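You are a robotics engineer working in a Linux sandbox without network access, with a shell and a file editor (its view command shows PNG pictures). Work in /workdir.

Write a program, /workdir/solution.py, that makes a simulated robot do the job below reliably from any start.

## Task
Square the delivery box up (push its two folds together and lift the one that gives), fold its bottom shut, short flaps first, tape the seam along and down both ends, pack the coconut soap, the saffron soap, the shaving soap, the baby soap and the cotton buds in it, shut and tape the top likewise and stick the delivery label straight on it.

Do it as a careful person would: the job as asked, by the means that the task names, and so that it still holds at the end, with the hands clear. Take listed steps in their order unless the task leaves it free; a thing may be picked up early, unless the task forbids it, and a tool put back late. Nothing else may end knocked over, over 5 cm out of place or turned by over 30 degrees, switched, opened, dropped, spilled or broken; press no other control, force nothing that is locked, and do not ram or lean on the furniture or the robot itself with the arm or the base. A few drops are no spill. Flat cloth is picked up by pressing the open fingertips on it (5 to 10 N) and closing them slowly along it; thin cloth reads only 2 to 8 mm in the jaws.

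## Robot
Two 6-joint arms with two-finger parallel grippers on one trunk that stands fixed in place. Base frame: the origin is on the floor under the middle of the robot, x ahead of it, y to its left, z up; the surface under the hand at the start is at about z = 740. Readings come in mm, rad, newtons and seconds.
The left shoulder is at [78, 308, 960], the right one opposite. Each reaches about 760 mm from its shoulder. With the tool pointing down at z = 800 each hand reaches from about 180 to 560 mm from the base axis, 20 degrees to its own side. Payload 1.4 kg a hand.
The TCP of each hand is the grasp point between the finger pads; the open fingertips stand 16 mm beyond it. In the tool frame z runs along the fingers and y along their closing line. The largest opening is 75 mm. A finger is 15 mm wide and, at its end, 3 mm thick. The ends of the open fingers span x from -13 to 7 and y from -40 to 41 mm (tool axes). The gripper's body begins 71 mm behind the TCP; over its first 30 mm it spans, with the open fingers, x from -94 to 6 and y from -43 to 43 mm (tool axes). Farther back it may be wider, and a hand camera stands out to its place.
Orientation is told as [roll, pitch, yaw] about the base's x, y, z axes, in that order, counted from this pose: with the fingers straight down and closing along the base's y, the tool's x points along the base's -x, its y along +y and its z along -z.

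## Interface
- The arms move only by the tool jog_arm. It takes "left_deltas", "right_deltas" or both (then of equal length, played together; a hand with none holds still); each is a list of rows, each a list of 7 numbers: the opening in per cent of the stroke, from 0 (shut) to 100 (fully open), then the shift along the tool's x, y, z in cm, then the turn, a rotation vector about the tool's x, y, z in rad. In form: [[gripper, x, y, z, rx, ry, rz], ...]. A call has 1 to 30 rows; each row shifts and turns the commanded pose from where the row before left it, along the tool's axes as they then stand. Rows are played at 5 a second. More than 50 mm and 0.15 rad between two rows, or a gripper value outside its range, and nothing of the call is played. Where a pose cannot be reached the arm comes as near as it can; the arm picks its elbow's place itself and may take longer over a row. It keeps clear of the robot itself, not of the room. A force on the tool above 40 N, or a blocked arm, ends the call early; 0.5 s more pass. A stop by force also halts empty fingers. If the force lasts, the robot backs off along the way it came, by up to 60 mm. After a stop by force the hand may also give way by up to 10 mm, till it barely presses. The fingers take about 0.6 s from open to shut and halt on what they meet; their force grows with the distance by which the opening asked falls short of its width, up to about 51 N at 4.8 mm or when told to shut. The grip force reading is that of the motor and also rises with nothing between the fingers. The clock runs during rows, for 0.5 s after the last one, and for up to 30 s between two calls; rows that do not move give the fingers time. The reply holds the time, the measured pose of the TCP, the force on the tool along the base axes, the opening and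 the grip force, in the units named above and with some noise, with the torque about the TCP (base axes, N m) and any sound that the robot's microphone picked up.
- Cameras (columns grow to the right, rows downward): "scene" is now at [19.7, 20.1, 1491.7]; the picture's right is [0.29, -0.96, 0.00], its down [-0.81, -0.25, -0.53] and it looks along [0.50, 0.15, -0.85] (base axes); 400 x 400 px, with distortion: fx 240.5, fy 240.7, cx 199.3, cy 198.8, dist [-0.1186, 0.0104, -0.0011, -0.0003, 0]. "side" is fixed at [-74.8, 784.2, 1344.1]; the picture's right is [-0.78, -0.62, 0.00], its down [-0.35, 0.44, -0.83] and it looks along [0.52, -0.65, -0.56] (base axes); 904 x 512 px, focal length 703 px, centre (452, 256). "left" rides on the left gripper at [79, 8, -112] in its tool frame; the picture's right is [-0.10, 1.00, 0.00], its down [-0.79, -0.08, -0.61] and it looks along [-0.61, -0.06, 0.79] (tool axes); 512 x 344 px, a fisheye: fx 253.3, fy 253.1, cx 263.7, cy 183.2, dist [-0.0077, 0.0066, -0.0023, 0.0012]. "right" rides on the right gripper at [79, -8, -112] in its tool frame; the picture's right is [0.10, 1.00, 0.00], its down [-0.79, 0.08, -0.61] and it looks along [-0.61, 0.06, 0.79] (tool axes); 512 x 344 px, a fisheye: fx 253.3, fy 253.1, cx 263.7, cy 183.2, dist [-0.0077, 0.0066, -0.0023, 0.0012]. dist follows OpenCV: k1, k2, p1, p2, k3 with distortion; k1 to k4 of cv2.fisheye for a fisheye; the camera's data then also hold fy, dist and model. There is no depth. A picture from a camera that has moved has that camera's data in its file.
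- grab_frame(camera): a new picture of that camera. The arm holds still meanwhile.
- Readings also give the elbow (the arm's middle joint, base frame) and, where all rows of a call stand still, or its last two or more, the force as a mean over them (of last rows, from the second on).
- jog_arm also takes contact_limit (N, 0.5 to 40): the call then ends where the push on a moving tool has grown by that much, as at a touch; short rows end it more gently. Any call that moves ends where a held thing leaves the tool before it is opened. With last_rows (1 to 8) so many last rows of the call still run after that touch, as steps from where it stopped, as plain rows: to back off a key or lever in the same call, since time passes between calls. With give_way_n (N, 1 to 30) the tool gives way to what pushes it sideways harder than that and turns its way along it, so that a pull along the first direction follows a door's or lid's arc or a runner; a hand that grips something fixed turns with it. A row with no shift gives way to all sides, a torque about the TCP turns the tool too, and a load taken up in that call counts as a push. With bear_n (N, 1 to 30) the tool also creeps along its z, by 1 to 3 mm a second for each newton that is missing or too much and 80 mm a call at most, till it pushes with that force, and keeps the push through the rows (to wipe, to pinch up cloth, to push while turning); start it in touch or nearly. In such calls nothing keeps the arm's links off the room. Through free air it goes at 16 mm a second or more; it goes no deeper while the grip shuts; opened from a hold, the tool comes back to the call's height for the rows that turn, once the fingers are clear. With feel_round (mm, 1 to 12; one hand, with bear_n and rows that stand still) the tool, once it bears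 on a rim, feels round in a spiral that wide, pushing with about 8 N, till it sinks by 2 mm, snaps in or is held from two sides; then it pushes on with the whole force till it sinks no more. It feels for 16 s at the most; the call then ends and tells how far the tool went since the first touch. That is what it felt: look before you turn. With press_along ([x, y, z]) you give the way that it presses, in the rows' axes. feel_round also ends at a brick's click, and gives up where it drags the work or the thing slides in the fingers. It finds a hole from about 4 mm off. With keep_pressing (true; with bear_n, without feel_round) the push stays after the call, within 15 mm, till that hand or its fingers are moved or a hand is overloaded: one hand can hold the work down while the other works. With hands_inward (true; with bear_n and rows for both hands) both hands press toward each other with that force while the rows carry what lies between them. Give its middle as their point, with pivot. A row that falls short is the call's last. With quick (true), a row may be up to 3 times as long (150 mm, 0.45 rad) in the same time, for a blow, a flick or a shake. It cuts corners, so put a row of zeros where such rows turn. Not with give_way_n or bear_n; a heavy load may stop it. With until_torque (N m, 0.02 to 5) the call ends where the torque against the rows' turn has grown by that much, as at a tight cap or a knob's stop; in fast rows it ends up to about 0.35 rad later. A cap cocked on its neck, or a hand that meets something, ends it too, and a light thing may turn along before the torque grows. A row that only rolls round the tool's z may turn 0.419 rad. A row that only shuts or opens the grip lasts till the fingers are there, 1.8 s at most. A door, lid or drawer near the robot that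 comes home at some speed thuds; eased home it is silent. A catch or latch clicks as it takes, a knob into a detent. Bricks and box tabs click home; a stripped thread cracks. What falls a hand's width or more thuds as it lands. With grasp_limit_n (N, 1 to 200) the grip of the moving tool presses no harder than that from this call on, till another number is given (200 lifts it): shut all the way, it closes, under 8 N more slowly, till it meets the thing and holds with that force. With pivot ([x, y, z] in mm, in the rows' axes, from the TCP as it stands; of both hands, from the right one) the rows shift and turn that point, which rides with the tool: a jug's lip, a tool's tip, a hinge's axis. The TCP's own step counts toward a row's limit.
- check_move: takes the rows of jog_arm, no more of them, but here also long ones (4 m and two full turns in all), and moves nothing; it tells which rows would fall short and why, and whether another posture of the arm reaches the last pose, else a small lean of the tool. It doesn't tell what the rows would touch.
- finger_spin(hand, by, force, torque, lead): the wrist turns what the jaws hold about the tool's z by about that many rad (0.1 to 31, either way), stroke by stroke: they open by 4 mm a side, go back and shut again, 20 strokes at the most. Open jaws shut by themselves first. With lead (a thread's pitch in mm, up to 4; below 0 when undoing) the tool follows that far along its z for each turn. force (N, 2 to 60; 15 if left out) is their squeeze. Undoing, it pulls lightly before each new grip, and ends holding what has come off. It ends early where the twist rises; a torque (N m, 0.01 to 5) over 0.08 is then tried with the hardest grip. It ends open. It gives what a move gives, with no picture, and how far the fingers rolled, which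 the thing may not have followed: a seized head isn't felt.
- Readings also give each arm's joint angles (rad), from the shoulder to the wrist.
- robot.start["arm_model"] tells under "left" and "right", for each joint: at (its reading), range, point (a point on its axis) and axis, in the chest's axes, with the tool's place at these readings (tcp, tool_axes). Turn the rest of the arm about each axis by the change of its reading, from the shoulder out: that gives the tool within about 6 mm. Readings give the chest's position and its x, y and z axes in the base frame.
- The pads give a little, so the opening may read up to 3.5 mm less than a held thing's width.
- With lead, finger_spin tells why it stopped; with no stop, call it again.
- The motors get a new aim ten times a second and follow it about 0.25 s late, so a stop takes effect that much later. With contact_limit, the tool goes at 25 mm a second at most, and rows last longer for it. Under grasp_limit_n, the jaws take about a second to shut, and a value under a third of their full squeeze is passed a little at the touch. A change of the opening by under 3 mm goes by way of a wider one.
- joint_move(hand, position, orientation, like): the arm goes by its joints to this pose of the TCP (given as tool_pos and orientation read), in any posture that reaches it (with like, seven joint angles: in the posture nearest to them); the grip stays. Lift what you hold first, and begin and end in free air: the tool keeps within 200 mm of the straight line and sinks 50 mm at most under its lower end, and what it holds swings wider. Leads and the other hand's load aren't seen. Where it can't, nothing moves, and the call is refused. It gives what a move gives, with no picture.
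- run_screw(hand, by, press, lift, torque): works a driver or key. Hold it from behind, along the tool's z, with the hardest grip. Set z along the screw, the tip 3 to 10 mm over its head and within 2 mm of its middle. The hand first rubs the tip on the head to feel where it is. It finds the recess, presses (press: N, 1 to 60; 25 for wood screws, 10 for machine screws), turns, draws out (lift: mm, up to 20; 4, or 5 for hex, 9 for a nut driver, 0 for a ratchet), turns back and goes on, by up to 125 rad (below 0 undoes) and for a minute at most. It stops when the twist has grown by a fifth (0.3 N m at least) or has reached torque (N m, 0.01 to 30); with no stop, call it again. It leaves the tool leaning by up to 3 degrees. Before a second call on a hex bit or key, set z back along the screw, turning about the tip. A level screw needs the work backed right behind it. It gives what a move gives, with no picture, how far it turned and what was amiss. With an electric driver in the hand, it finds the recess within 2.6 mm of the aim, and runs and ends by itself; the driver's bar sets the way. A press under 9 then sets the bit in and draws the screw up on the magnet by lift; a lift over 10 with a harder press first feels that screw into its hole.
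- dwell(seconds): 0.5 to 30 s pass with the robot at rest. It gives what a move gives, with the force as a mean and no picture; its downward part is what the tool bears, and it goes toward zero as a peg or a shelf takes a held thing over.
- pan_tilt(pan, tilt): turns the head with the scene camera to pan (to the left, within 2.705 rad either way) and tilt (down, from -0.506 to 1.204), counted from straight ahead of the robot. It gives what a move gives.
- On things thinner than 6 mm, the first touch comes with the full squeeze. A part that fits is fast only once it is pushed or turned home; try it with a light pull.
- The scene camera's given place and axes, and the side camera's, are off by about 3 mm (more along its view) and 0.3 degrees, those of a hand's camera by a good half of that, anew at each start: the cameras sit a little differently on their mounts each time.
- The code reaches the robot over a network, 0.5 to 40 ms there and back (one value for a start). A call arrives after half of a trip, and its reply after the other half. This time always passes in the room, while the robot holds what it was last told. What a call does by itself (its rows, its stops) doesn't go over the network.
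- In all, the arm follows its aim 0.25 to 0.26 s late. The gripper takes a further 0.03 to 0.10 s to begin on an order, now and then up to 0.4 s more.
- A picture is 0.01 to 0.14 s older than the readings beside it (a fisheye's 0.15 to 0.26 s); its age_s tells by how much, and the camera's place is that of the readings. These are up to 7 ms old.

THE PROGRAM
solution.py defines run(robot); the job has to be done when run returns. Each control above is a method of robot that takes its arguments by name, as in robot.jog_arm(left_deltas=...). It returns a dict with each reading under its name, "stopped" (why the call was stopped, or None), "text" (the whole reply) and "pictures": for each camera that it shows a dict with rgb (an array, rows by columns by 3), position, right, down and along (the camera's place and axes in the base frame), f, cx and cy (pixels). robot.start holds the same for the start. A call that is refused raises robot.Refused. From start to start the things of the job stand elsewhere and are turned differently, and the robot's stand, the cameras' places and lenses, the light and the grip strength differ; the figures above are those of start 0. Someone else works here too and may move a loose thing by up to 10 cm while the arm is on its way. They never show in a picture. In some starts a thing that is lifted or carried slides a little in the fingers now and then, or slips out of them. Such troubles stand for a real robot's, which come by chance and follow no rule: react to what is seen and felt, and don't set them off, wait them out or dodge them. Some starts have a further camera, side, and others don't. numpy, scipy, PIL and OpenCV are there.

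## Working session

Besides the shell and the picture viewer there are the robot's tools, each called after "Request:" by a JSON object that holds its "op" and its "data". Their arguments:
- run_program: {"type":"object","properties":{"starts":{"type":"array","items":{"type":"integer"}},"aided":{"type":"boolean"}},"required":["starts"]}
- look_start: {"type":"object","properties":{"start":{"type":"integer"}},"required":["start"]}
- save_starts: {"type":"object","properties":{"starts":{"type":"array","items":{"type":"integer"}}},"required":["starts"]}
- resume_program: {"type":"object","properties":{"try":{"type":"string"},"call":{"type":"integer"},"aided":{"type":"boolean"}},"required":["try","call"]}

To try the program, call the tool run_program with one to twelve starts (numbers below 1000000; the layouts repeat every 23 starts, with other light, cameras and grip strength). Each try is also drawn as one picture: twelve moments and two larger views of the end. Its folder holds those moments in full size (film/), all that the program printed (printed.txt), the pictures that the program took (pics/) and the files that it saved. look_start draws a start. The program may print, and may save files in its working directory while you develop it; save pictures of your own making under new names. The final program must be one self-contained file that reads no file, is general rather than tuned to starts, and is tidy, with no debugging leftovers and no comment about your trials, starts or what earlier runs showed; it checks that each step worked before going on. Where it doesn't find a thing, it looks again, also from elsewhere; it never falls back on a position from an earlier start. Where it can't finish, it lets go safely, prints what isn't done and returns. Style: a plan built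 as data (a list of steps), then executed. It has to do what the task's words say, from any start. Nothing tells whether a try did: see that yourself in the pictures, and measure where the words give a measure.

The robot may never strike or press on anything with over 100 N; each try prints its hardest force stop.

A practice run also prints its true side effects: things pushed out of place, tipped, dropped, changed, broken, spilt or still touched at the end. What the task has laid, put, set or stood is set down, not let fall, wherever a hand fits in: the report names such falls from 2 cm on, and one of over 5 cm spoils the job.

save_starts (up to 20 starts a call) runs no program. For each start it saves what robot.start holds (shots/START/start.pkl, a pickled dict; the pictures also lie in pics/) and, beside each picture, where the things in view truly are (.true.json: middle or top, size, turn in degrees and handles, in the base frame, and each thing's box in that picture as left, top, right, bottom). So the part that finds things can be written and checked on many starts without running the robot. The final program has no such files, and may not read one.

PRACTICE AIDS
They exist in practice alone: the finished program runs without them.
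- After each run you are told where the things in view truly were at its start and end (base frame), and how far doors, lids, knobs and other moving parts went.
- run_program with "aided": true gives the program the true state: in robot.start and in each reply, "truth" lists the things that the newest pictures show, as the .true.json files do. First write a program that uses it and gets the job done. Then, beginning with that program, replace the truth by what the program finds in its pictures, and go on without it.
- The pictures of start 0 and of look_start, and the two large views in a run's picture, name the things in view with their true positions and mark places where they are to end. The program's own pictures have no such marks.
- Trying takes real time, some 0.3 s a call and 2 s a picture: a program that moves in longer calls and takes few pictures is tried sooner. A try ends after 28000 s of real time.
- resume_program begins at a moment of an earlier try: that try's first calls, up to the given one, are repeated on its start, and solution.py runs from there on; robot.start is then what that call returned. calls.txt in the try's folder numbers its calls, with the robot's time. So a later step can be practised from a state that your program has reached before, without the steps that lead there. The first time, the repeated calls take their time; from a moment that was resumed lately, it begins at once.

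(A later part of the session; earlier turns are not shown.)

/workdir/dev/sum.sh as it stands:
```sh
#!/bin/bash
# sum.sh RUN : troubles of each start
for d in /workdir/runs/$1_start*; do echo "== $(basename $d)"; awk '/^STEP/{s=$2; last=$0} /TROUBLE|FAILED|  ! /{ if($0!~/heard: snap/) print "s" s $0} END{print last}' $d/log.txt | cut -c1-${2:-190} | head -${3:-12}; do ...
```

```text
truly, at the start (base frame, mm): delivery box middle [465.0, 90.0, 742.0], turned -86.0 degrees; coconut soap middle [461.0, 246.0, 766.0], turned 20.0 degrees; delivery box inside top [420.0, 87.0, 813.0], turned -86.0 degrees; saffron soap middle [621.0, 308.0, 766.0], turned 115.0 degrees; shaving soap middle [473.0, 329.0, 760.0], turned 120.0 degrees; baby soap middle [661.0, 202.0, 764.0], turned -60.0 degrees; cotton buds middle [734.0, 313.0, 762.0], turned 89.0 degrees; delivery label middle [538.0, -210.0, 815.0], turned -96.0 degrees; delivery box back bottom flap middle [388.0, -55.0, 751.0], turned to 0.0 degrees (shut 90.0, open 0.0); delivery box front bottom flap middle [379.0, 84.0, 742.0], turned to 0.0 degrees (shut 90.0, open 0.0); delivery box left bottom flap middle [381.0, 114.0, 748.0], turned to 0.0 degrees (shut 90.0, open 0.0); delivery box back wall middle [474.0, -50.0, 751.0], turned to 178.0 degrees (shut 90.0, open 0.0); delivery box left wall middle [463.0, 120.0, 748.0], turned to 2.0 degrees (shut 90.0, open 0.0); delivery box back top flap middle [560.0, -44.0, 751.0], turned to 0.0 degrees (shut 90.0, open 0.0); delivery box left top flap middle [545.0, 125.0, 748.0], turned to 0.0 degrees (shut 90.0, open 0.0); delivery box front top flap middle [551.0, 95.0, 742.0], turned to 0.0 degrees (shut 90.0, open 0.0)
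truly, at the end (base frame, mm): delivery box middle [467.0, -54.0, 861.0], turned -7.0 degrees; coconut soap middle [435.0, 407.0, 766.0], turned -2.0 degrees; delivery box inside top [477.0, 17.0, 906.0], turned -7.0 degrees; saffron soap middle [621.0, 308.0, 766.0], turned 115.0 degrees; shaving soap middle [426.0, 478.0, 760.0], turned -73.0 degrees; baby soap middle [661.0, 202.0, 764.0], turned -60.0 degrees; cotton buds middle [734.0, 313.0, 762.0], turned 89.0 degrees; delivery label middle [487.0, -251.0, 815.0], turned -74.0 degrees; red tape gun middle [802.0, -176.0, 769.0], turned -74.0 degrees; delivery box back bottom flap middle [484.0, 60.0, 934.0], turned to 53.0 degrees (shut 90.0, open 0.0); delivery box left bottom flap middle [412.0, 26.0, 910.0], turned to 87.6 degrees (shut 90.0, open 0.0); delivery box back wall middle [488.0, 88.0, 861.0], turned to 90.9 degrees (shut 90.0, open 0.0); delivery box left wall middle [377.0, 31.0, 861.0], turned to 89.1 degrees (shut 90.0, open 0.0); delivery box right top flap middle [579.0, 4.0, 779.0], turned to -0.3 degrees (shut 90.0, open 0.0); delivery box right wall middle [579.0, 4.0, 861.0], turned to 89.1 degrees (shut 90.0, open 0.0); label feeder middle [523.0, -241.0, 777.0], turned -74.0 degrees
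truly, parts that move: delivery box back bottom flap turns from 90 (shut) to 0 (open) degrees: 0 at the start, 0 to 90.3 on the way, 53 at the end; delivery box front bottom flap turns from 90 (shut) to 0 (open) degrees: 0 at the start, -1.8 to 90.3 on the way, 53.1 at the end; delivery box left bottom flap turns from 90 (shut) to 0 (open) degrees: 0 at the start, 0 to 141.2 on the way, 87.6 at the end; delivery box back wall turns from 90 (shut) to 0 (open) degrees: 178 at the start, 45 to 178 on the way, 90.9 at the end; delivery box left wall turns from 90 (shut) to 0 (open) degrees: 2 at the start, 2 to 135 on the way, 89.1 at the end; delivery box back top flap turns from 90 (shut) to 0 (open) degrees: 0 at the start, -1.2 to 1.2 on the way, -0 at the end; delivery box left top flap turns from 90 (shut) to 0 (open) degrees: 0 at the start, 0 to 0.9 on the way, 0.3 at the end; delivery box front top flap turns from 90 (shut) to 0 (open) degrees: 0 at the start, 0 to 4 on the way, 1.8 at the end
FAILED step 7 call 309:

start 13: the program ran to its end; ended at 563 s after 301 calls; force stops 0; side effects: order gun is still touched; picture: runs/086_start13/film.png
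truly, at the start (base frame, mm): delivery box middle [468.0, 129.0, 742.0], turned -84.0 degrees; coconut soap middle [473.0, 356.0, 766.0], turned 163.0 degrees; delivery box inside top [424.0, 124.0, 813.0], turned -84.0 degrees; saffron soap middle [639.0, 263.0, 766.0], turned -99.0 degrees; shaving soap middle [709.0, 292.0, 760.0], turned -136.0 degrees; baby soap middle [624.0, 160.0, 764.0], turned 101.0 degrees; cotton buds middle [710.0, 372.0, 762.0], turned 177.0 degrees; delivery label middle [503.0, -238.0, 815.0], turned -115.0 degrees; delivery box left bottom flap middle [383.0, 151.0, 748.0], turned to 0.0 degrees (shut 90.0, open 0.0); delivery box back bottom flap middle [396.0, -19.0, 751.0], turned to 0.0 degrees (shut 90.0, open 0.0); delivery box right bottom flap middle [403.0, -49.0, 744.0], turned to -0.0 degrees (shut 90.0, open 0.0); delivery box left wall middle [465.0, 159.0, 748.0], turned to 2.0 degrees (shut 90.0, open 0.0); delivery box front bottom flap middle [382.0, 120.0, 742.0], turned to 0.0 degrees (shut 90.0, open 0.0); display hook middle [502.0, 442.0, 751.0], turned -87.0 degrees; delivery box back wall middle [482.0, -10.0, 751.0], turned to 178.0 degrees (shut 90.0, open 0.0); delivery box left top flap middle [547.0, 167.0, 748.0], turned to 0.0 degrees (shut 90.0, open 0.0)
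truly, at the end (base frame, mm): delivery box middle [477.0, -15.0, 861.0], turned 21.0 degrees; coconut soap middle [420.0, 397.0, 766.0], turned -98.0 degrees; delivery box inside top [451.0, 52.0, 906.0], turned 21.0 degrees; saffron soap middle [639.0, 263.0, 766.0], turned -99.0 degrees; shaving soap middle [709.0, 292.0, 760.0], turned -136.0 degrees; baby soap middle [581.0, 313.0, 764.0], turned -98.0 degrees; cotton buds middle [710.0, 372.0, 762.0], turned 177.0 degrees; delivery label middle [503.0, -238.0, 815.0], turned -115.0 degrees; red tape gun middle [321.0, -70.0, 1104.0], turned 107.0 degrees; delivery box back bottom flap middle [436.0, 93.0, 934.0], turned to 52.5 degrees (shut 90.0, open 0.0); delivery box back wall middle [426.0, 119.0, 861.0], turned to 90.1 degrees (shut 90.0, open 0.0); delivery box left bottom flap middle [389.0, 29.0, 910.0], turned to 86.9 degrees (shut 90.0, open 0.0); delivery box front bottom flap middle [467.0, 12.0, 934.0], turned to 52.5 degrees (shut 90.0, open 0.0); delivery box right bottom flap middle [513.0, 76.0, 910.0], turned to 86.9 degrees (shut 90.0, open 0.0); delivery box left wall middle [356.0, 16.0, 861.0], turned to 89.9 degrees (shut 90.0, open 0.0); delivery box back top flap middle [426.0, 119.0, 775.0], turned to 0.3 degrees (shut 90.0, open 0.0)
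truly, parts that move: delivery box left bottom flap turns from 90 (shut) to 0 (open) degrees: 0 at the start, 0 to 140.6 on the way, 86.9 at the end; delivery box back bottom flap turns from 90 (shut) to 0 (open) degrees: 0 at the start, 0 to 90.3 on the way, 52.5 at the end; delivery box right bottom flap turns from 90 (shut) to 0 (open) degrees: -0 at the start, -0 to 138.2 on the way, 86.9 at the end; delivery box left wall turns from 90 (shut) to 0 (open) degrees: 2 at the start, 2 to 135 on the way, 89.9 at the end; delivery box front bottom flap turns from 90 (shut) to 0 (open) degrees: 0 at the start, 0 to 90.3 on the way, 52.5 at the end; delivery box back wall turns from 90 (shut) to 0 (open) degrees: 178 at the start, 45 to 178 on the way, 90.1 at the end; delivery box left top flap turns from 90 (shut) to 0 (open) degrees: 0 at the start, 0 to 0.2 on the way, -0 at the end; delivery box right wall turns from 90 (shut) to 0 (open) degrees: 2 at the start, 2 to 135 on the way, 89.4 at the end
FAILED step 7 call 301:

start 7: the program ran to its end; ended at 247 s after 156 calls; force stops 0; side effects: none; picture: runs/086_start7/film.png
truly, at the start (base frame, mm): delivery box middle [377.0, 29.0, 742.0], turned -106.0 degrees; coconut soap middle [497.0, 286.0, 766.0], turned -32.0 degrees; delivery box inside top [334.0, 41.0, 813.0], turned -106.0 degrees; saffron soap middle [403.0, 223.0, 766.0], turned -107.0 degrees; shaving soap middle [488.0, 185.0, 760.0], turned 162.0 degrees; baby soap middle [566.0, 103.0, 764.0], turned -153.0 degrees; cotton buds middle [390.0, 327.0, 762.0], turned -175.0 degrees; delivery label middle [306.0, -319.0, 815.0], turned -72.0 degrees; delivery box back bottom flap middle [256.0, -83.0, 751.0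], turned to 0.0 degrees (shut 90.0, open 0.0); delivery box right bottom flap middle [252.0, -113.0, 744.0], turned to -0.0 degrees (shut 90.0, open 0.0); delivery box back wall middle [339.0, -106.0, 751.0], turned to 178.0 degrees (shut 90.0, open 0.0); delivery box front bottom flap middle [294.0, 52.0, 742.0], turned to 0.0 degrees (shut 90.0, open 0.0); delivery box right wall middle [331.0, -135.0, 744.0], turned to 2.0 degrees (shut 90.0, open 0.0); delivery box left bottom flap middle [306.0, 80.0, 748.0], turned to 0.0 degrees (shut 90.0, open 0.0); delivery box left wall middle [385.0, 58.0, 748.0], turned to 2.0 degrees (shut 90.0, open 0.0); display hook middle [352.0, 392.0, 751.0], turned -87.0 degrees
truly, at the end (base frame, mm): coconut soap middle [497.0, 286.0, 766.0], turned -32.0 degrees; delivery box inside top [334.0, 41.0, 813.0], turned -106.0 degrees; saffron soap middle [283.0, 329.0, 766.0], turned 78.0 degrees; shaving soap middle [571.0, 260.0, 760.0], turned 72.0 degrees; baby soap middle [280.0, 429.0, 764.0], turned -75.0 degrees; cotton buds middle [390.0, 327.0, 762.0], turned -175.0 degrees; delivery label middle [306.0, -319.0, 815.0], turned -72.0 degrees; label feeder middle [342.0, -307.0, 777.0], turned -72.0 degrees; delivery box left bottom flap middle [306.0, 80.0, 748.0], turned to 0.0 degrees (shut 90.0, open 0.0); delivery box right wall middle [331.0, -135.0, 744.0], turned to 2.0 degrees (shut 90.0, open 0.0); delivery box front bottom flap middle [294.0, 52.0, 742.0], turned to 0.0 degrees (shut 90.0, open 0.0); delivery box left wall middle [385.0, 58.0, 748.0], turned to 2.0 degrees (shut 90.0, open 0.0); delivery box right top flap middle [410.0, -157.0, 744.0], turned to -0.0 degrees (shut 90.0, open 0.0); delivery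 box back wall middle [339.0, -106.0, 751.0], turned to 178.0 degrees (shut 90.0, open 0.0); delivery box back top flap middle [422.0, -129.0, 751.0], turned to 0.0 degrees (shut 90.0, open 0.0); delivery box right bottom flap middle [252.0, -113.0, 744.0], turned to -0.0 degrees (shut 90.0, open 0.0)
truly, parts that move: delivery box back bottom flap turns from 90 (shut) to 0 (open) degrees: 0 at the start, 0 to 0 on the way, 0 at the end; delivery box right bottom flap turns from 90 (shut) to 0 (open) degrees: -0 at the start, -0 to -0 on the way, -0 at the end; delivery box back wall turns from 90 (shut) to 0 (open) degrees: 178 at the start, 178 to 178 on the way, 178 at the end; delivery box front bottom flap turns from 90 (shut) to 0 (open) degrees: 0 at the start, 0 to 0 on the way, 0 at the end; delivery box right wall turns from 90 (shut) to 0 (open) degrees: 2 at the start, 2 to 2 on the way, 2 at the end; delivery box left bottom flap turns from 90 (shut) to 0 (open) degrees: 0 at the start, 0 to 0 on the way, 0 at the end; delivery box left wall turns from 90 (shut) to 0 (open) degrees: 2 at the start, 2 to 2 on the way, 2 at the end; delivery box left top flap turns from 90 (shut) to 0 (open) degrees: 0 at the start, 0 to 0 on the way, 0 at the end
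FAILED step 2 call 156:

start 9: the program ran to its end; ended at 278 s after 174 calls; force stops 0; side effects: hook was pushed out of place; order baby is still touched; picture: runs/086_start9/film.png
truly, at the start (base frame, mm): delivery box middle [312.0, 64.0, 742.0], turned -78.0 degrees; coconut soap middle [274.0, 240.0, 766.0], turned -108.0 degrees; delivery box inside top [268.0, 54.0, 813.0], turned -78.0 degrees; saffron soap middle [363.0, 229.0, 766.0], turned 80.0 degrees; shaving soap middle [527.0, 27.0, 760.0], turned 174.0 degrees; baby soap middle [465.0, 234.0, 764.0], turned 142.0 degrees; cotton buds middle [535.0, 114.0, 762.0], turned 97.0 degrees; delivery label middle [312.0, -307.0, 815.0], turned -114.0 degrees; delivery box back bottom flap middle [257.0, -91.0, 751.0], turned to 0.0 degrees (shut 90.0, open 0.0); delivery box back wall middle [342.0, -73.0, 751.0], turned to 178.0 degrees (shut 90.0, open 0.0); delivery box right bottom flap middle [267.0, -120.0, 744.0], turned to -0.0 degrees (shut 90.0, open 0.0); delivery box right wall middle [348.0, -103.0, 744.0], turned to 2.0 degrees (shut 90.0, open 0.0); delivery box front bottom flap middle [227.0, 45.0, 742.0], turned to 0.0 degrees (shut 90.0, open 0.0); delivery box left bottom flap middle [225.0, 75.0, 748.0], turned to 0.0 degrees (shut 90.0, open 0.0); delivery box back top flap middle [426.0, -55.0, 751.0], turned to 0.0 degrees (shut 90.0, open 0.0); delivery box left wall middle [305.0, 93.0, 748.0], turned to 2.0 degrees (shut 90.0, open 0.0)
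truly, at the end (base frame, mm): delivery box middle [312.0, 64.0, 742.0], turned -78.0 degrees; coconut soap middle [237.0, 255.0, 766.0], turned -68.0 degrees; delivery box inside top [268.0, 54.0, 813.0], turned -78.0 degrees; saffron soap middle [263.0, 341.0, 771.0], turned -70.0 degrees; shaving soap middle [547.0, 264.0, 760.0], turned -115.0 degrees; baby soap middle [477.0, 262.0, 818.0], turned 89.0 degrees; cotton buds middle [487.0, 307.0, 762.0], turned 152.0 degrees; delivery label middle [312.0, -307.0, 815.0], turned -114.0 degrees; square upright middle [505.0, 375.0, 828.0], turned -90.0 degrees; red price ticket middle [415.0, 335.0, 755.0], turned -87.0 degrees; upright holder middle [505.0, 405.0, 755.0], turned -90.0 degrees; square upright middle [505.0, 435.0, 828.0], turned -90.0 degrees; thumb nut middle [415.0, 405.0, 747.0], turned -90.0 degrees; display hook middle [298.0, 321.0, 748.0], turned -55.0 degrees; delivery box left top flap middle [386.0, 111.0, 748.0], turned to 0.0 degrees (shut 90.0, open 0.0); delivery box front top flap middle [396.0, 82.0, 742.0], turned to 0.0 degrees (shut 90.0, open 0.0)
truly, parts that move: delivery box back bottom flap turns from 90 (shut) to 0 (open) degrees: 0 at the start, 0 to 0 on the way, 0 at the end; delivery box back wall turns from 90 (shut) to 0 (open) degrees: 178 at the start, 178 to 178 on the way, 178 at the end; delivery box right bottom flap turns from 90 (shut) to 0 (open) degrees: -0 at the start, -0 to -0 on the way, -0 at the end; delivery box right wall turns from 90 (shut) to 0 (open) degrees: 2 at the start, 2 to 2 on the way, 2 at the end; delivery box front bottom flap turns from 90 (shut) to 0 (open) degrees: 0 at the start, 0 to 0 on the way, 0 at the end; delivery box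 left bottom flap turns from 90 (shut) to 0 (open) degrees: 0 at the start, 0 to 0 on the way, 0 at the end; delivery box back top flap turns from 90 (shut) to 0 (open) degrees: 0 at the start, 0 to 0 on the way, 0 at the end; delivery box left wall turns from 90 (shut) to 0 (open) degrees: 2 at the start, 2 to 2 on the way, 2 at the end
FAILED step 2 call 174:

start 16: the program ran to its end; ended at 601 s after 339 calls; force stops 0; side effects: none; picture: runs/086_start16/film.png
truly, at the start (base frame, mm): delivery box middle [512.0, 87.0, 742.0], turned -63.0 degrees; coconut soap middle [437.0, 301.0, 766.0], turned -92.0 degrees; delivery box inside top [473.0, 67.0, 814.0], turned -63.0 degrees; saffron soap middle [511.0, 260.0, 766.0], turned 119.0 degrees; shaving soap middle [506.0, 381.0, 760.0], turned 157.0 degrees; baby soap middle [615.0, 310.0, 764.0], turned -88.0 degrees; cotton buds middle [688.0, 216.0, 762.0], turned -103.0 degrees; delivery label middle [471.0, -251.0, 815.0], turned -80.0 degrees; delivery box left bottom flap middle [425.0, 77.0, 748.0], turned to 0.0 degrees (shut 90.0, open 0.0); delivery box front bottom flap middle [435.0, 48.0, 742.0], turned to 0.0 degrees (shut 90.0, open 0.0); delivery box back bottom flap middle [498.0, -77.0, 750.0], turned to 0.0 degrees (shut 90.0, open 0.0); delivery box left wall middle [499.0, 114.0, 748.0], turned to 2.0 degrees (shut 90.0, open 0.0); delivery box back wall middle [575.0, -38.0, 750.0], turned to 178.0 degrees (shut 90.0, open 0.0); label feeder middle [508.0, -245.0, 777.0], turned -80.0 degrees; delivery box left top flap middle [572.0, 151.0, 748.0], turned to 0.0 degrees (shut 90.0, open 0.0); display hook middle [502.0, 442.0, 751.0], turned -87.0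 degrees
truly, at the end (base frame, mm): delivery box middle [480.0, 204.0, 861.0], turned -47.0 degrees; coconut soap middle [427.0, 401.0, 766.0], turned -99.0 degrees; delivery box inside top [533.0, 252.0, 906.0], turned -47.0 degrees; saffron soap middle [429.0, 519.0, 766.0], turned -90.0 degrees; shaving soap middle [511.0, 393.0, 760.0], turned 171.0 degrees; baby soap middle [620.0, 315.0, 764.0], turned -83.0 degrees; cotton buds middle [688.0, 216.0, 762.0], turned -103.0 degrees; delivery label middle [471.0, -251.0, 815.0], turned -80.0 degrees; delivery box front bottom flap middle [501.0, 223.0, 934.0], turned to 53.1 degrees (shut 90.0, open 0.0); delivery box left bottom flap middle [488.0, 301.0, 910.0], turned to 87.2 degrees (shut 90.0, open 0.0); delivery box left wall middle [464.0, 327.0, 861.0], turned to 89.6 degrees (shut 90.0, open 0.0); delivery box back bottom flap middle [565.0, 281.0, 934.0], turned to 52.7 degrees (shut 90.0, open 0.0); delivery box right bottom flap middle [578.0, 203.0, 910.0], turned to 87.2 degrees (shut 90.0, open 0.0); delivery box front top flap middle [480.0, 204.0, 775.0], turned to 0.3 degrees (shut 90.0, open 0.0); delivery box right wall middle [602.0, 177.0, 861.0], turned to 89.6 degrees (shut 90.0, open 0.0); delivery box back wall middle [586.0, 300.0, 861.0], turned to 90.4 degrees (shut 90.0, open 0.0)
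truly, parts that move: delivery box left bottom flap turns from 90 (shut) to 0 (open) degrees: 0 at the start, 0 to 143.1 on the way, 87.2 at the end; delivery box front bottom flap turns from 90 (shut) to 0 (open) degrees: 0 at the start, -1.7 to 90.3 on the way, 53.1 at the end; delivery box back bottom flap turns from 90 (shut) to 0 (open) degrees: 0 at the start, 0 to 90.3 on the way, 52.7 at the end; delivery box left wall turns from 90 (shut) to 0 (open) degrees: 2 at the start, 2 to 135 on the way, 89.6 at the end; delivery box back wall turns from 90 (shut) to 0 (open) degrees: 178 at the start, 45 to 178 on the way, 90.4 at the end; delivery box left top flap turns from 90 (shut) to 0 (open) degrees: 0 at the start, 0 to 0.7 on the way, 0.6 at the end; delivery box front top flap turns from 90 (shut) to 0 (open) degrees: 0 at the start, 0 to 1.5 on the way, 0.3 at the end; delivery box back top flap turns from 90 (shut) to 0 (open) degrees: 0 at the start, 0 to 0.5 on the way, 0.2 at the end
FAILED step 7 call 339:

start 18: the program ran to its end; ended at 1027 s after 638 calls; force stops 0; side effects: order gun is still touched; picture: runs/086_start18/film.png
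truly, at the start (base frame, mm): delivery box middle [488.0, 178.0, 742.0], turned -80.0 degrees; coconut soap middle [405.0, 412.0, 766.0], turned 115.0 degrees; delivery box inside top [444.0, 170.0, 814.0], turned -80.0 degrees; saffron soap middle [305.0, 161.0, 766.0], turned -100.0 degrees; shaving soap middle [481.0, 344.0, 760.0], turned -115.0 degrees; baby soap middle [358.0, 320.0, 764.0], turned -85.0 degrees; cotton buds middle [569.0, 410.0, 762.0], turned -6.0 degrees; delivery label middle [400.0, -200.0, 815.0], turned -95.0 degrees; delivery box back bottom flap middle [427.0, 25.0, 750.0], turned to 0.0 degrees (shut 90.0, open 0.0); delivery box front bottom flap middle [403.0, 163.0, 742.0], turned to 0.0 degrees (shut 90.0, open 0.0); delivery box left bottom flap middle [401.0, 193.0, 749.0], turned to 0.0 degrees (shut 90.0, open 0.0); display hook middle [402.0, 609.0, 751.0], turned -88.0 degrees; display hook middle [402.0, 554.0, 751.0], turned -92.0 degrees; cross bar middle [340.0, 810.0, 752.0], turned -89.0 degrees; delivery box back wall middle [512.0, 40.0, 750.0], turned to 178.0 degrees (shut 90.0, open 0.0); display hook middle [402.0, 492.0, 751.0], turned -87.0 degrees
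truly, at the end (base frame, mm): delivery box middle [412.0, 18.0, 861.0], turned 10.0 degrees; coconut soap middle [366.0, 439.0, 766.0], turned -139.0 degrees; delivery box inside top [400.0, 89.0, 906.0], turned 10.0 degrees; saffron soap middle [346.0, -97.0, 766.0], turned 28.0 degrees; shaving soap middle [452.0, 437.0, 760.0], turned -78.0 degrees; baby soap middle [318.0, 328.0, 764.0], turned 66.0 degrees; cotton buds middle [569.0, 410.0, 762.0], turned -6.0 degrees; delivery label middle [400.0, -200.0, 815.0], turned -95.0 degrees; red tape gun middle [206.0, 42.0, 953.0], turned -17.0 degrees; delivery box front bottom flap middle [406.0, 53.0, 912.0], turned to 90.1 degrees (shut 90.0, open 0.0); delivery box back bottom flap middle [395.0, 125.0, 912.0], turned to 90.2 degrees (shut 90.0, open 0.0); delivery box back wall middle [389.0, 160.0, 861.0], turned to 90.3 degrees (shut 90.0, open 0.0); delivery box left bottom flap middle [335.0, 78.0, 908.0], turned to 89.8 degrees (shut 90.0, open 0.0); delivery box left wall middle [300.0, 72.0, 861.0], turned to 89.7 degrees (shut 90.0, open 0.0); delivery box front top flap middle [412.0, 18.0, 775.0], turned to 0.5 degrees (shut 90.0, open 0.0); delivery box back top flap middle [389.0, 160.0, 775.0], turned to 0.5 degrees (shut 90.0, open 0.0)
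truly, parts that move: delivery box back bottom flap turns from 90 (shut) to 0 (open) degrees: 0 at the start, -1.6 to 90.3 on the way, 90.2 at the end; delivery box front bottom flap turns from 90 (shut) to 0 (open) degrees: 0 at the start, 0 to 90.3 on the way, 90.1 at the end; delivery box left bottom flap turns from 90 (shut) to 0 (open) degrees: 0 at the start, 0 to 143 on the way, 89.8 at the end; delivery box back wall turns from 90 (shut) to 0 (open) degrees: 178 at the start, 45 to 178 on the way, 90.3 at the end; delivery box left wall turns from 90 (shut) to 0 (open) degrees: 2 at the start, 2 to 135 on the way, 89.7 at the end; delivery box back top flap turns from 90 (shut) to 0 (open) degrees: 0 at the start, 0 to 1.9 on the way, 0.5 at the end; delivery box left top flap turns from 90 (shut) to 0 (open) degrees: 0 at the start, 0 to 0.5 on the way, 0.4 at the end; delivery box front top flap turns from 90 (shut) to 0 (open) degrees: 0 at the start, 0 to 1.1 on the way, 0.5 at the end
FAILED step 10 call 638:

start 19: the program ran to its end; ended at 509 s after 266 calls; force stops 0; side effects: order gun is still touched; picture: runs/086_start19/film.png
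truly, at the start (base frame, mm): delivery box middle [513.0, 171.0, 742.0], turned -73.0 degrees; coconut soap middle [429.0, 468.0, 766.0], turned -85.0 degrees; delivery box inside top [470.0, 158.0, 814.0], turned -73.0 degrees; saffron soap middle [455.0, 369.0, 766.0], turned 79.0 degrees; shaving soap middle [608.0, 447.0, 760.0], turned 49.0 degrees; baby soap middle [507.0, 457.0, 764.0], turned -159.0 degrees; cotton buds middle [686.0, 249.0, 762.0], turned -96.0 degrees; delivery label middle [426.0, -172.0, 815.0], turned -102.0 degrees; delivery box back bottom flap middle [471.0, 13.0, 750.0], turned to 0.0 degrees (shut 90.0, open 0.0); delivery box front bottom flap middle [430.0, 147.0, 742.0], turned to 0.0 degrees (shut 90.0, open 0.0); delivery box left bottom flap middle [426.0, 177.0, 748.0], turned to 0.0 degrees (shut 90.0, open 0.0); label feeder middle [463.0, -180.0, 777.0], turned -102.0 degrees; delivery box back wall middle [553.0, 37.0, 750.0], turned to 178.0 degrees (shut 90.0, open 0.0); delivery box left wall middle [504.0, 200.0, 748.0], turned to 2.0 degrees (shut 90.0, open 0.0); display hook middle [452.0, 542.0, 751.0], turned -87.0 degrees; display hook middle [452.0, 603.0, 751.0], turned -92.0 degrees
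truly, at the end (base frame, mm): delivery box middle [453.0, 70.0, 861.0], turned 18.0 degrees; coconut soap middle [429.0, 468.0, 766.0], turned -85.0 degrees; delivery box inside top [431.0, 138.0, 906.0], turned 18.0 degrees; saffron soap middle [539.0, 385.0, 766.0], turned -94.0 degrees; shaving soap middle [608.0, 447.0, 760.0], turned 49.0 degrees; baby soap middle [507.0, 457.0, 764.0], turned -159.0 degrees; cotton buds middle [686.0, 249.0, 762.0], turned -96.0 degrees; delivery label middle [426.0, -172.0, 815.0], turned -102.0 degrees; red tape gun middle [372.0, -13.0, 1139.0], turned 111.0 degrees; delivery box back bottom flap middle [424.0, 182.0, 934.0], turned to 52.6 degrees (shut 90.0, open 0.0); delivery box back wall middle [415.0, 209.0, 861.0], turned to 92.8 degrees (shut 90.0, open 0.0); delivery box left bottom flap middle [372.0, 118.0, 909.0], turned to 88.7 degrees (shut 90.0, open 0.0); delivery box front bottom flap middle [444.0, 97.0, 934.0], turned to 53.0 degrees (shut 90.0, open 0.0); delivery box right bottom flap middle [497.0, 161.0, 909.0], turned to 88.7 degrees (shut 90.0, open 0.0); delivery box left wall middle [337.0, 108.0, 861.0], turned to 87.2 degrees (shut 90.0, open 0.0); delivery box back top flap middle [415.0, 209.0, 775.0], turned to 0.3 degrees (shut 90.0, open 0.0)
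truly, parts that move: delivery box back bottom flap turns from 90 (shut) to 0 (open) degrees: 0 at the start, 0 to 90.3 on the way, 52.6 at the end; delivery box front bottom flap turns from 90 (shut) to 0 (open) degrees: 0 at the start, -1.5 to 90.3 on the way, 53 at the end; delivery box left bottom flap turns from 90 (shut) to 0 (open) degrees: 0 at the start, 0 to 144.8 on the way, 88.7 at the end; delivery box back wall turns from 90 (shut) to 0 (open) degrees: 178 at the start, 45 to 178 on the way, 92.8 at the end; delivery box left wall turns from 90 (shut) to 0 (open) degrees: 2 at the start, 2 to 135 on the way, 87.2 at the end; delivery box left top flap turns from 90 (shut) to 0 (open) degrees: 0 at the start, 0 to 0.5 on the way, 0.5 at the end; delivery box front top flap turns from 90 (shut) to 0 (open) degrees: 0 at the start, 0 to 1.2 on the way, 1 at the end; delivery box back top flap turns from 90 (shut) to 0 (open) degrees: 0.1 at the start, -0.6 to 0.3 on the way, 0.3 at the end
FAILED step 7 call 266:

start 21: the program ran to its end; ended at 1550 s after 952 calls; force stops 0; side effects: order buds broken; hook was pushed out of place; picture: runs/086_start21/film.png
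truly, at the start (base frame, mm): delivery box middle [420.0, 161.0, 742.0], turned -112.0 degrees; coconut soap middle [290.0, 397.0, 766.0], turned -101.0 degrees; delivery box inside top [379.0, 177.0, 813.0], turned -112.0 degrees; saffron soap middle [409.0, 412.0, 766.0], turned -76.0 degrees; shaving soap middle [479.0, 397.0, 760.0], turned -64.0 degrees; baby soap middle [584.0, 90.0, 764.0], turned -70.0 degrees; cotton buds middle [571.0, 302.0, 762.0], turned -162.0 degrees; delivery label middle [335.0, -185.0, 815.0], turned -99.0 degrees; pink face cloth middle [381.0, -471.0, 760.0], its own corners [[315.0, -403.0, 748.0], [306.0, -530.0, 744.0], [458.0, -547.0, 745.0], [459.0, -369.0, 743.0]], 33% lying open; label feeder middle [373.0, -191.0, 777.0], turned -99.0 degrees; display hook middle [352.0, 609.0, 751.0], turned -88.0 degrees; display hook middle [352.0, 553.0, 751.0], turned -92.0 degrees; cross bar middle [290.0, 810.0, 752.0], turned -89.0 degrees; display hook middle [352.0, 492.0, 751.0], turned -87.0 degrees; header sign middle [348.0, 810.0, 778.0], turned -91.0 degrees; thumb nut middle [465.0, 610.0, 747.0], turned -90.0 degrees
truly, at the end (base frame, mm): delivery box middle [416.0, 169.0, 792.0], turned -1.0 degrees; coconut soap middle [469.0, 140.0, 773.0], turned -4.0 degrees; delivery box inside top [415.0, 97.0, 748.0], turned -1.0 degrees; saffron soap middle [465.0, 54.0, 773.0], turned -179.0 degrees; shaving soap middle [370.0, 70.0, 767.0], turned -2.0 degrees; baby soap middle [468.0, 98.0, 771.0], turned 179.0 degrees; cotton buds middle [362.0, 125.0, 769.0], turned 177.0 degrees; delivery label middle [417.0, 135.0, 845.0], turned -91.0 degrees; pink face cloth middle [381.0, -471.0, 760.0], its own corners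 [[315.0, -403.0, 748.0], [306.0, -530.0, 744.0], [458.0, -547.0, 745.0], [459.0, -369.0, 743.0]], 33% lying open; display hook middle [350.0, 509.0, 747.0], turned -169.0 degrees; display hook middle [352.0, 553.0, 751.0], turned -92.0 degrees; display hook middle [352.0, 609.0, 751.0], turned -88.0 degrees; red price ticket middle [465.0, 485.0, 755.0], turned -87.0 degrees; thumb nut middle [465.0, 555.0, 747.0], turned -90.0 degrees; thumb nut middle [465.0, 610.0, 747.0], turned -90.0 degrees; square upright middle [555.0, 525.0, 828.0], turned -90.0 degrees
truly, parts that move: delivery box back wall turns from 90 (shut) to 0 (open) degrees: 178 at the start, 45 to 178 on the way, 90.7 at the end; delivery box right wall turns from 90 (shut) to 0 (open) degrees: 2 at the start, 2 to 92.2 on the way, 89.3 at the end; delivery box back bottom flap turns from 90 (shut) to 0 (open) degrees: 0 at the start, -1.6 to 90.3 on the way, 90 at the end; delivery box right bottom flap turns from 90 (shut) to 0 (open) degrees: -0 at the start, -0 to 144.7 on the way, 89.7 at the end; delivery box back top flap turns from 90 (shut) to 0 (open) degrees: 0 at the start, -1.9 to 90.3 on the way, 89.9 at the end; delivery box front bottom flap turns from 90 (shut) to 0 (open) degrees: 0 at the start, 0 to 90.3 on the way, 90 at the end; delivery box left wall turns from 90 (shut) to 0 (open) degrees: 2 at the start, 2 to 135 on the way, 89.3 at the end; delivery box right top flap turns from 90 (shut) to 0 (open) degrees: -0 at the start, -0 to 123.1 on the way, 89.8 at the end
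done 952 1550

start 22: the program ran to its end; ended at 820 s after 501 calls; force stops 0; side effects: hook was pushed out of place; order gun is still touched; picture: runs/086_start22/film.png
truly, at the start (base frame, mm): coconut soap middle [384.0, 378.0, 766.0], turned 27.0 degrees; delivery box inside top [460.0, 97.0, 813.0], turned -90.0 degrees; saffron soap middle [499.0, 268.0, 766.0], turned 88.0 degrees; shaving soap middle [411.0, 297.0, 760.0], turned -120.0 degrees; baby soap middle [669.0, 244.0, 764.0], turned -116.0 degrees; cotton buds middle [674.0, 98.0, 762.0], turned 150.0 degrees; delivery label middle [383.0, -209.0, 815.0], turned -89.0 degrees; delivery box back bottom flap middle [419.0, -43.0, 751.0], turned to 0.0 degrees (shut 90.0, open 0.0); label feeder middle [421.0, -208.0, 777.0], turned -89.0 degrees; delivery box front bottom flap middle [418.0, 97.0, 742.0], turned to 0.0 degrees (shut 90.0, open 0.0); delivery box back wall middle [505.0, -43.0, 751.0], turned to 178.0 degrees (shut 90.0, open 0.0); delivery box left bottom flap middle [422.0, 127.0, 748.0], turned to 0.0 degrees (shut 90.0, open 0.0); display hook middle [452.0, 442.0, 751.0], turned -87.0 degrees; delivery box left wall middle [504.0, 127.0, 748.0], turned to 2.0 degrees (shut 90.0, open 0.0); delivery box back top flap middle [591.0, -42.0, 751.0], turned to 0.0 degrees (shut 90.0, open 0.0); display hook middle [452.0, 503.0, 751.0], turned -92.0 degrees
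truly, at the end (base frame, mm): coconut soap middle [387.0, 407.0, 766.0], turned 52.0 degrees; delivery box inside top [433.0, 59.0, 906.0], turned 26.0 degrees; saffron soap middle [521.0, 366.0, 766.0], turned 114.0 degrees; baby soap middle [669.0, 244.0, 764.0], turned -116.0 degrees; cotton buds middle [674.0, 98.0, 762.0], turned 150.0 degrees; delivery label middle [383.0, -209.0, 815.0], turned -89.0 degrees; red tape gun middle [241.0, -1.0, 958.0], turned 16.0 degrees; delivery box front bottom flap middle [450.0, 26.0, 912.0], turned to 90.2 degrees (shut 90.0, open 0.0); delivery box back bottom flap middle [421.0, 93.0, 912.0], turned to 90.0 degrees (shut 90.0, open 0.0); delivery box back wall middle [406.0, 125.0, 861.0], turned to 91.9 degrees (shut 90.0, open 0.0); delivery box left bottom flap middle [377.0, 29.0, 908.0], turned to 89.9 degrees (shut 90.0, open 0.0); delivery box front top flap middle [465.0, -5.0, 775.0], turned to 0.3 degrees (shut 90.0, open 0.0); delivery box back top flap middle [406.0, 125.0, 775.0], turned to 0.2 degrees (shut 90.0, open 0.0); delivery box left wall middle [344.0, 15.0, 861.0], turned to 88.1 degrees (shut 90.0, open 0.0); delivery box left top flap middle [345.0, 15.0, 779.0], turned to 0.9 degrees (shut 90.0, open 0.0); delivery box leaflet middle [844.0, 150.0, 873.0], turned -89.0 degrees
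truly, parts that move: delivery box back bottom flap turns from 90 (shut) to 0 (open) degrees: 0 at the start, -1.5 to 90.3 on the way, 90 at the end; delivery box front bottom flap turns from 90 (shut) to 0 (open) degrees: 0 at the start, 0 to 90.3 on the way, 90.2 at the end; delivery box back wall turns from 90 (shut) to 0 (open) degrees: 178 at the start, 45 to 178 on the way, 91.9 at the end; delivery box left bottom flap turns from 90 (shut) to 0 (open) degrees: 0 at the start, 0 to 143.9 on the way, 89.9 at the end; delivery box left wall turns from 90 (shut) to 0 (open) degrees: 2 at the start, 2 to 135 on the way, 88.1 at the end; delivery box back top flap turns from 90 (shut) to 0 (open) degrees: 0 at the start, -0.3 to 1.9 on the way, 0.2 at the end; delivery box left top flap turns from 90 (shut) to 0 (open) degrees: 0 at the start, 0 to 1.2 on the way, 0.9 at the end; delivery box front top flap turns from 90 (shut) to 0 (open) degrees: 0 at the start, 0 to 0.9 on the way, 0.3 at the end
FAILED step 10 call 501:
```

```bash
cd /workdir; dev/sum.sh 086 200 10
```

```text
== 086_start13
s7   282 TROUBLE too little tape came off on the box's end tape_far_end:209 tape_wall:167 
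s7   289 TROUBLE the right hand cannot reach its goal tape_far_end:205 ready_to_tape:177 travel:330 
s7   295 TROUBLE the right hand cannot reach its goal tape_far_end:205 ready_to_tape:177 travel:330 
s7   301 TROUBLE the right hand cannot reach its goal tape_far_end:205 ready_to_tape:177 travel:330 
s7FAILED step 7 call 301: Trouble('the right hand cannot reach its goal') attempt:230 tape_far_end:205 ready_to_tape:177 travel:330 
STEP 7 call 225 t 446: tape the bottom seam down its far end 
== 086_start16
s7   270 TROUBLE too little tape came off on the box's end tape_far_end:209 tape_wall:167 
s7   323 TROUBLE too little tape came off on the box's end tape_far_end:209 tape_wall:167 
s7  ! 332 jog_arm stopped in row 8 (right hand): the held thing left the tool; the commanded pose is now the measured one [0.33 0.08 -0.44 -0.74 -0.07 -1.1] 
s7   333 TROUBLE stopped in row 8 (right hand): the held thing left the tool; the commanded pose is now the measured one tape_far_end:205 ready_to_tape:177 travel:340 follow:209 play:183 
s7   339 TROUBLE the box does not look as it should recover:222 see_flaps:275 see_box:170 
s7FAILED step 7 call 339: Trouble('the box does not look as it should') attempt:229 recover:222 see_flaps:275 see_box:170 
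STEP 7 call 213 t 428: tape the bottom seam down its far end 
== 086_start18
s7   325 TROUBLE too little tape came off on the box's end tape_far_end:209 tape_wall:167 
s7   379 TROUBLE too little tape came off on the box's end tape_far_end:209 tape_wall:167 
s9  ! 490 jog_arm ['the left forearm leant on something, up to 7 N'] [0.04 0.00 0.01 0.05 0.10 -0.05] | -83:8 
s9  ! 491 jog_arm ['the left forearm leant on something, up to 10 N'] [0.06 -0.00 0.00 0.03 0.16 -0.09] | -81:8 
s9  ! 492 jog_arm ['the left forearm leant on something, up to 13 N'] [0.08 -0.01 0.00 0.01 0.21 -0.11] | -76:8 
s9  ! 493 jog_arm ['the left forearm leant on something, up to 12 N'] [0.00 -0.03 -0.04 -0.09 0.00 -0.05] 
s9   529 TROUBLE the seam still shows bare tape_seam:243 
s10  ! 557 jog_arm stopped in row 2 (right hand): the arm was blocked; the commanded pose is now the measured one [-0.01 0.01 0.01 0.11 -0.02 0.00] [-0.04 -0.04 -0.06 -0.27 -0.11 -0.22] 
s10   559 TROUBLE stopped in row 2 (right hand): the arm was blocked; the commanded pose is now the measured one tape_near_end:253 tape_wall:162 roll_along:149 step:138 feel:214 follow:209 play:183 
s10  ! 583 jog_arm stopped in row 3 (right hand): the arm was blocked; the commanded pose is now the measured one [-0.02 0.02 0.02 0.12 -0.04 0.02] [-0.03 -0.04 -0.06 -0.33 -0.13 -0.24] 
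== 086_start19
s7   246 TROUBLE too little tape came off on the box's end tape_far_end:209 tape_wall:167 
s7   254 TROUBLE the right hand cannot reach its goal tape_far_end:205 ready_to_tape:177 travel:330 
s7   260 TROUBLE the right hand cannot reach its goal tape_far_end:205 ready_to_tape:177 travel:330 
s7   266 TROUBLE the right hand cannot reach its goal tape_far_end:205 ready_to_tape:177 travel:330 
s7FAILED step 7 call 266: Trouble('the right hand cannot reach its goal') attempt:230 tape_far_end:205 ready_to_tape:177 travel:330 
STEP 7 call 185 t 401: tape the bottom seam down its far end 
== 086_start2
s17  ! 617 jog_arm ['heard: crack'] [-0.00 -0.00 -0.01 0.01 0.00 0.00] 
s17   617 TROUBLE the fingers missed the cotton buds pack:310 lift_packet:134 
s17   650 TROUBLE the fingers missed the cotton buds pack:310 lift_packet:134 
s17   684 TROUBLE the fingers missed the cotton buds pack:310 lift_packet:134 
s17   718 TROUBLE the fingers missed the cotton buds pack:310 lift_packet:134 
s17FAILED step 17 call 718: Trouble('the fingers missed the cotton buds') attempt:230 pack:310 lift_packet:134 
STEP 17 call 603 t 966: pack the cotton buds 
== 086_start21
s17  ! 621 jog_arm ['heard: crack'] [-0.01 -0.01 0.02 -0.01 -0.00 -0.00] 
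s24  ! 864 jog_arm stopped in row 1 (right hand): the arm was blocked; the commanded pose is now the measured one [-0.02 0.04 0.02 0.14 -0.00 -0.01] [-0.04 -0.05 -0.04 -0.28 -0.11 -0.21] 
s24   866 TROUBLE stopped in row 1 (right hand): the arm was blocked; the commanded pose is now the measured one tape_near_end:253 tape_wall:162 roll_along:149 step:138 feel:214 follow:209 play:183 
STEP 29 call 952 t 1550: end 
== 086_start22
s7   305 TROUBLE too little tape came off on the box's end tape_far_end:209 tape_wall:167 
s10  ! 416 jog_arm stopped in row 3 (right hand): the arm was blocked; the commanded pose is now the measured one [-0.02 0.03 0.01 0.16 -0.03 -0.00] [-0.04 -0.04 -0.08 -0.31 -0.10 -0.23] 
s10   418 TROUBLE stopped in row 3 (right hand): the arm was blocked; the commanded pose is now the measured one tape_near_end:253 tape_wall:162 roll_along:149 step:138 feel:214 follow:209 play:183 
s10  ! 442 jog_arm stopped in row 3 (right hand): the arm was blocked; the commanded pose is now the measured one [-0.02 0.01 0.02 0.12 -0.05 0.00] [-0.03 -0.05 -0.07 -0.31 -0.15 -0.25] 
s10   444 TROUBLE stopped in row 3 (right hand): the arm was blocked; the commanded pose is now the measured one tape_near_end:253 tape_wall:162 roll_along:149 step:138 feel:214 follow:209 play:183 
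s10  ! 471 jog_arm stopped in row 1 (right hand): the arm was blocked; the commanded pose is now the measured one [-0.03 0.04 0.05 0.14 -0.04 0.01] [-0.03 -0.04 -0.07 -0.40 -0.15 -0.27] 
s10   473 TROUBLE stopped in row 1 (right hand): the arm was blocked; the commanded pose is now the measured one tape_near_end:253 tape_wall:162 roll_along:149 step:138 feel:214 follow:209 play:183 
s10  ! 499 jog_arm stopped in row 4 (right hand): the arm was blocked; the commanded pose is now the measured one [-0.04 0.01 0.02 0.13 -0.09 -0.03] [-0.02 -0.04 -0.08 -0.41 -0.19 -0.31] 
s10   501 TROUBLE stopped in row 4 (right hand): the arm was blocked; the commanded pose is now the measured one tape_near_end:253 tape_wall:162 roll_along:149 step:138 feel:214 follow:209 play:183 
s10FAILED step 10 call 501: Stopped('stopped in row 4 (right hand): the arm was blocked; the commanded pose is now the measured one') attempt:230 tape_near_end:253 tape_wall:162 roll_along:149 step:13
== 086_start3
s7   303 TROUBLE too little tape came off on the box's end tape_far_end:209 tape_wall:167 
s17   694 TROUBLE the fingers missed the cotton buds pack:310 lift_packet:134 
s17   717 TROUBLE the fingers missed the flap pack:301 bring_box:254 swing_box:221 pinch:197 
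s17   729 TROUBLE the fingers missed the flap pack:301 bring_box:254 swing_box:221 pinch:197 
s17   740 TROUBLE the fingers missed the flap pack:301 bring_box:254 swing_box:221 pinch:197 
s17FAILED step 17 call 740: Trouble('the fingers missed the flap') attempt:230 pack:301 bring_box:254 swing_box:221 pinch:197 
STEP 17 call 680 t 1058: pack the cotton buds 
== 086_start5
s10  ! 360 jog_arm stopped in row 2 (right hand): the arm was blocked; the commanded pose is now the measured one [-0.01 0.02 0.01 0.14 -0.03 -0.00] [-0.02 -0.04 -0.06 -0.27 -0.11 -0.21] 
s10   362 TROUBLE stopped in row 2 (right hand): the arm was blocked; the commanded pose is now the measured one tape_near_end:253 tape_wall:162 roll_along:149 step:138 feel:214 follow:209 play:183 
s10  ! 389 jog_arm stopped in row 3 (right hand): the arm was blocked; the commanded pose is now the measured one [-0.02 0.02 0.02 0.12 -0.02 0.02] [-0.04 -0.03 -0.07 -0.31 -0.13 -0.23] 
s10   391 TROUBLE stopped in row 3 (right hand): the arm was blocked; the commanded pose is now the measured one tape_near_end:253 tape_wall:162 roll_along:149 step:138 feel:214 follow:209 play:183 
s10  ! 416 jog_arm stopped in row 3 (right hand): the arm was blocked; the commanded pose is now the measured one [-0.02 0.02 0.04 0.13 -0.05 0.01] [-0.04 -0.05 -0.07 -0.36 -0.13 -0.27] 
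s10   418 TROUBLE stopped in row 3 (right hand): the arm was blocked; the commanded pose is now the measured one tape_near_end:253 tape_wall:162 roll_along:149 step:138 feel:214 follow:209 play:183 
s10  ! 443 jog_arm stopped in row 4 (right hand): the arm was blocked; the commanded pose is now the measured one [-0.03 0.03 0.05 0.16 -0.05 0.03] [-0.03 -0.04 -0.08 -0.37 -0.16 -0.29] 
s10   445 TROUBLE stopped in row 4 (right hand): the arm was blocked; the commanded pose is now the measured one tape_near_end:253 tape_wall:162 roll_along:149 step:138 feel:214 follow:209 play:183 
s10FAILED step 10 call 445: Stopped('stopped in row 4 (right hand): the arm was blocked; the commanded pose is now the measured one') attempt:230 tape_near_end:253 tape_wall:162 roll_along:149 step:13
STEP 10 call 347 t 615: tape the bottom seam down its near end 
== 086_start6
s7  ! 253 jog_arm stopped in row 3 (right hand): the force on the tool passed its limit at 40 N (the readings are from after the stop); the commanded pose is now the measured one [-0.07 0.06 -0.07 0.0
s7   254 TROUBLE stopped in row 3 (right hand): the force on the tool passed its limit at 40 N (the readings are from after the stop); the commanded pose is now the measured one tape_far_end:205 ready
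s7   275 TROUBLE the right hand cannot reach [ 785. -129.  764.] tape_far_end:205 ready_to_tape:174 take_gun:50 reach_for:75 arrive:218 follow:204 order:108 
s7   292 TROUBLE the right hand cannot reach [ 785. -129.  764.] tape_far_end:205 ready_to_tape:174 take_gun:50 reach_for:75 arrive:218 follow:204 order:108 
s7   309 TROUBLE the right hand cannot reach [ 783. -126.  764.] tape_far_end:205 ready_to_tape:174 take_gun:50 reach_for:75 arrive:218 follow:204 order:108 
s7FAILED step 7 call 309: Trouble('the right hand cannot reach [ 783. -126.  764.]') attempt:230 tape_far_end:205 ready_to_tape:174 take_gun:50 reach_for:75 arrive:218 follow:204 order:108 
STEP 7 call 233 t 461: tape the bottom seam down its far end 
== 086_start7
s2   138 TROUBLE the cotton buds cannot be moved to a free place make_room:117 move_packet:164 reach_for:66 choose:161 
s2   144 TROUBLE the cotton buds cannot be moved to a free place make_room:117 move_packet:164 reach_for:66 choose:161 
s2   150 TROUBLE the cotton buds cannot be moved to a free place make_room:117 move_packet:164 reach_for:66 choose:161 
s2   156 TROUBLE the cotton buds cannot be moved to a free place make_room:117 move_packet:164 reach_for:66 choose:161 
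s2FAILED step 2 call 156: Trouble('the cotton buds cannot be moved to a free place') attempt:230 make_room:117 move_packet:164 reach_for:66 choose:161 
STEP 2 call 57 t 104: make room 
== 086_start9
s2   171 TROUBLE the baby soap met something on its way down make_room:117 move_packet:166 put_aside:175 set_down:94 
s2   172 TROUBLE the bench has no free place for the baby soap recover:220 put_aside:172 
s2   173 TROUBLE the bench has no free place for the baby soap recover:220 put_aside:172 
s2   174 TROUBLE the bench has no free place for the baby soap recover:220 put_aside:172 
s2FAILED step 2 call 174: Trouble('the bench has no free place for the baby soap') attempt:229 recover:220 put_aside:172 
STEP 2 call 56 t 103: make room 
```

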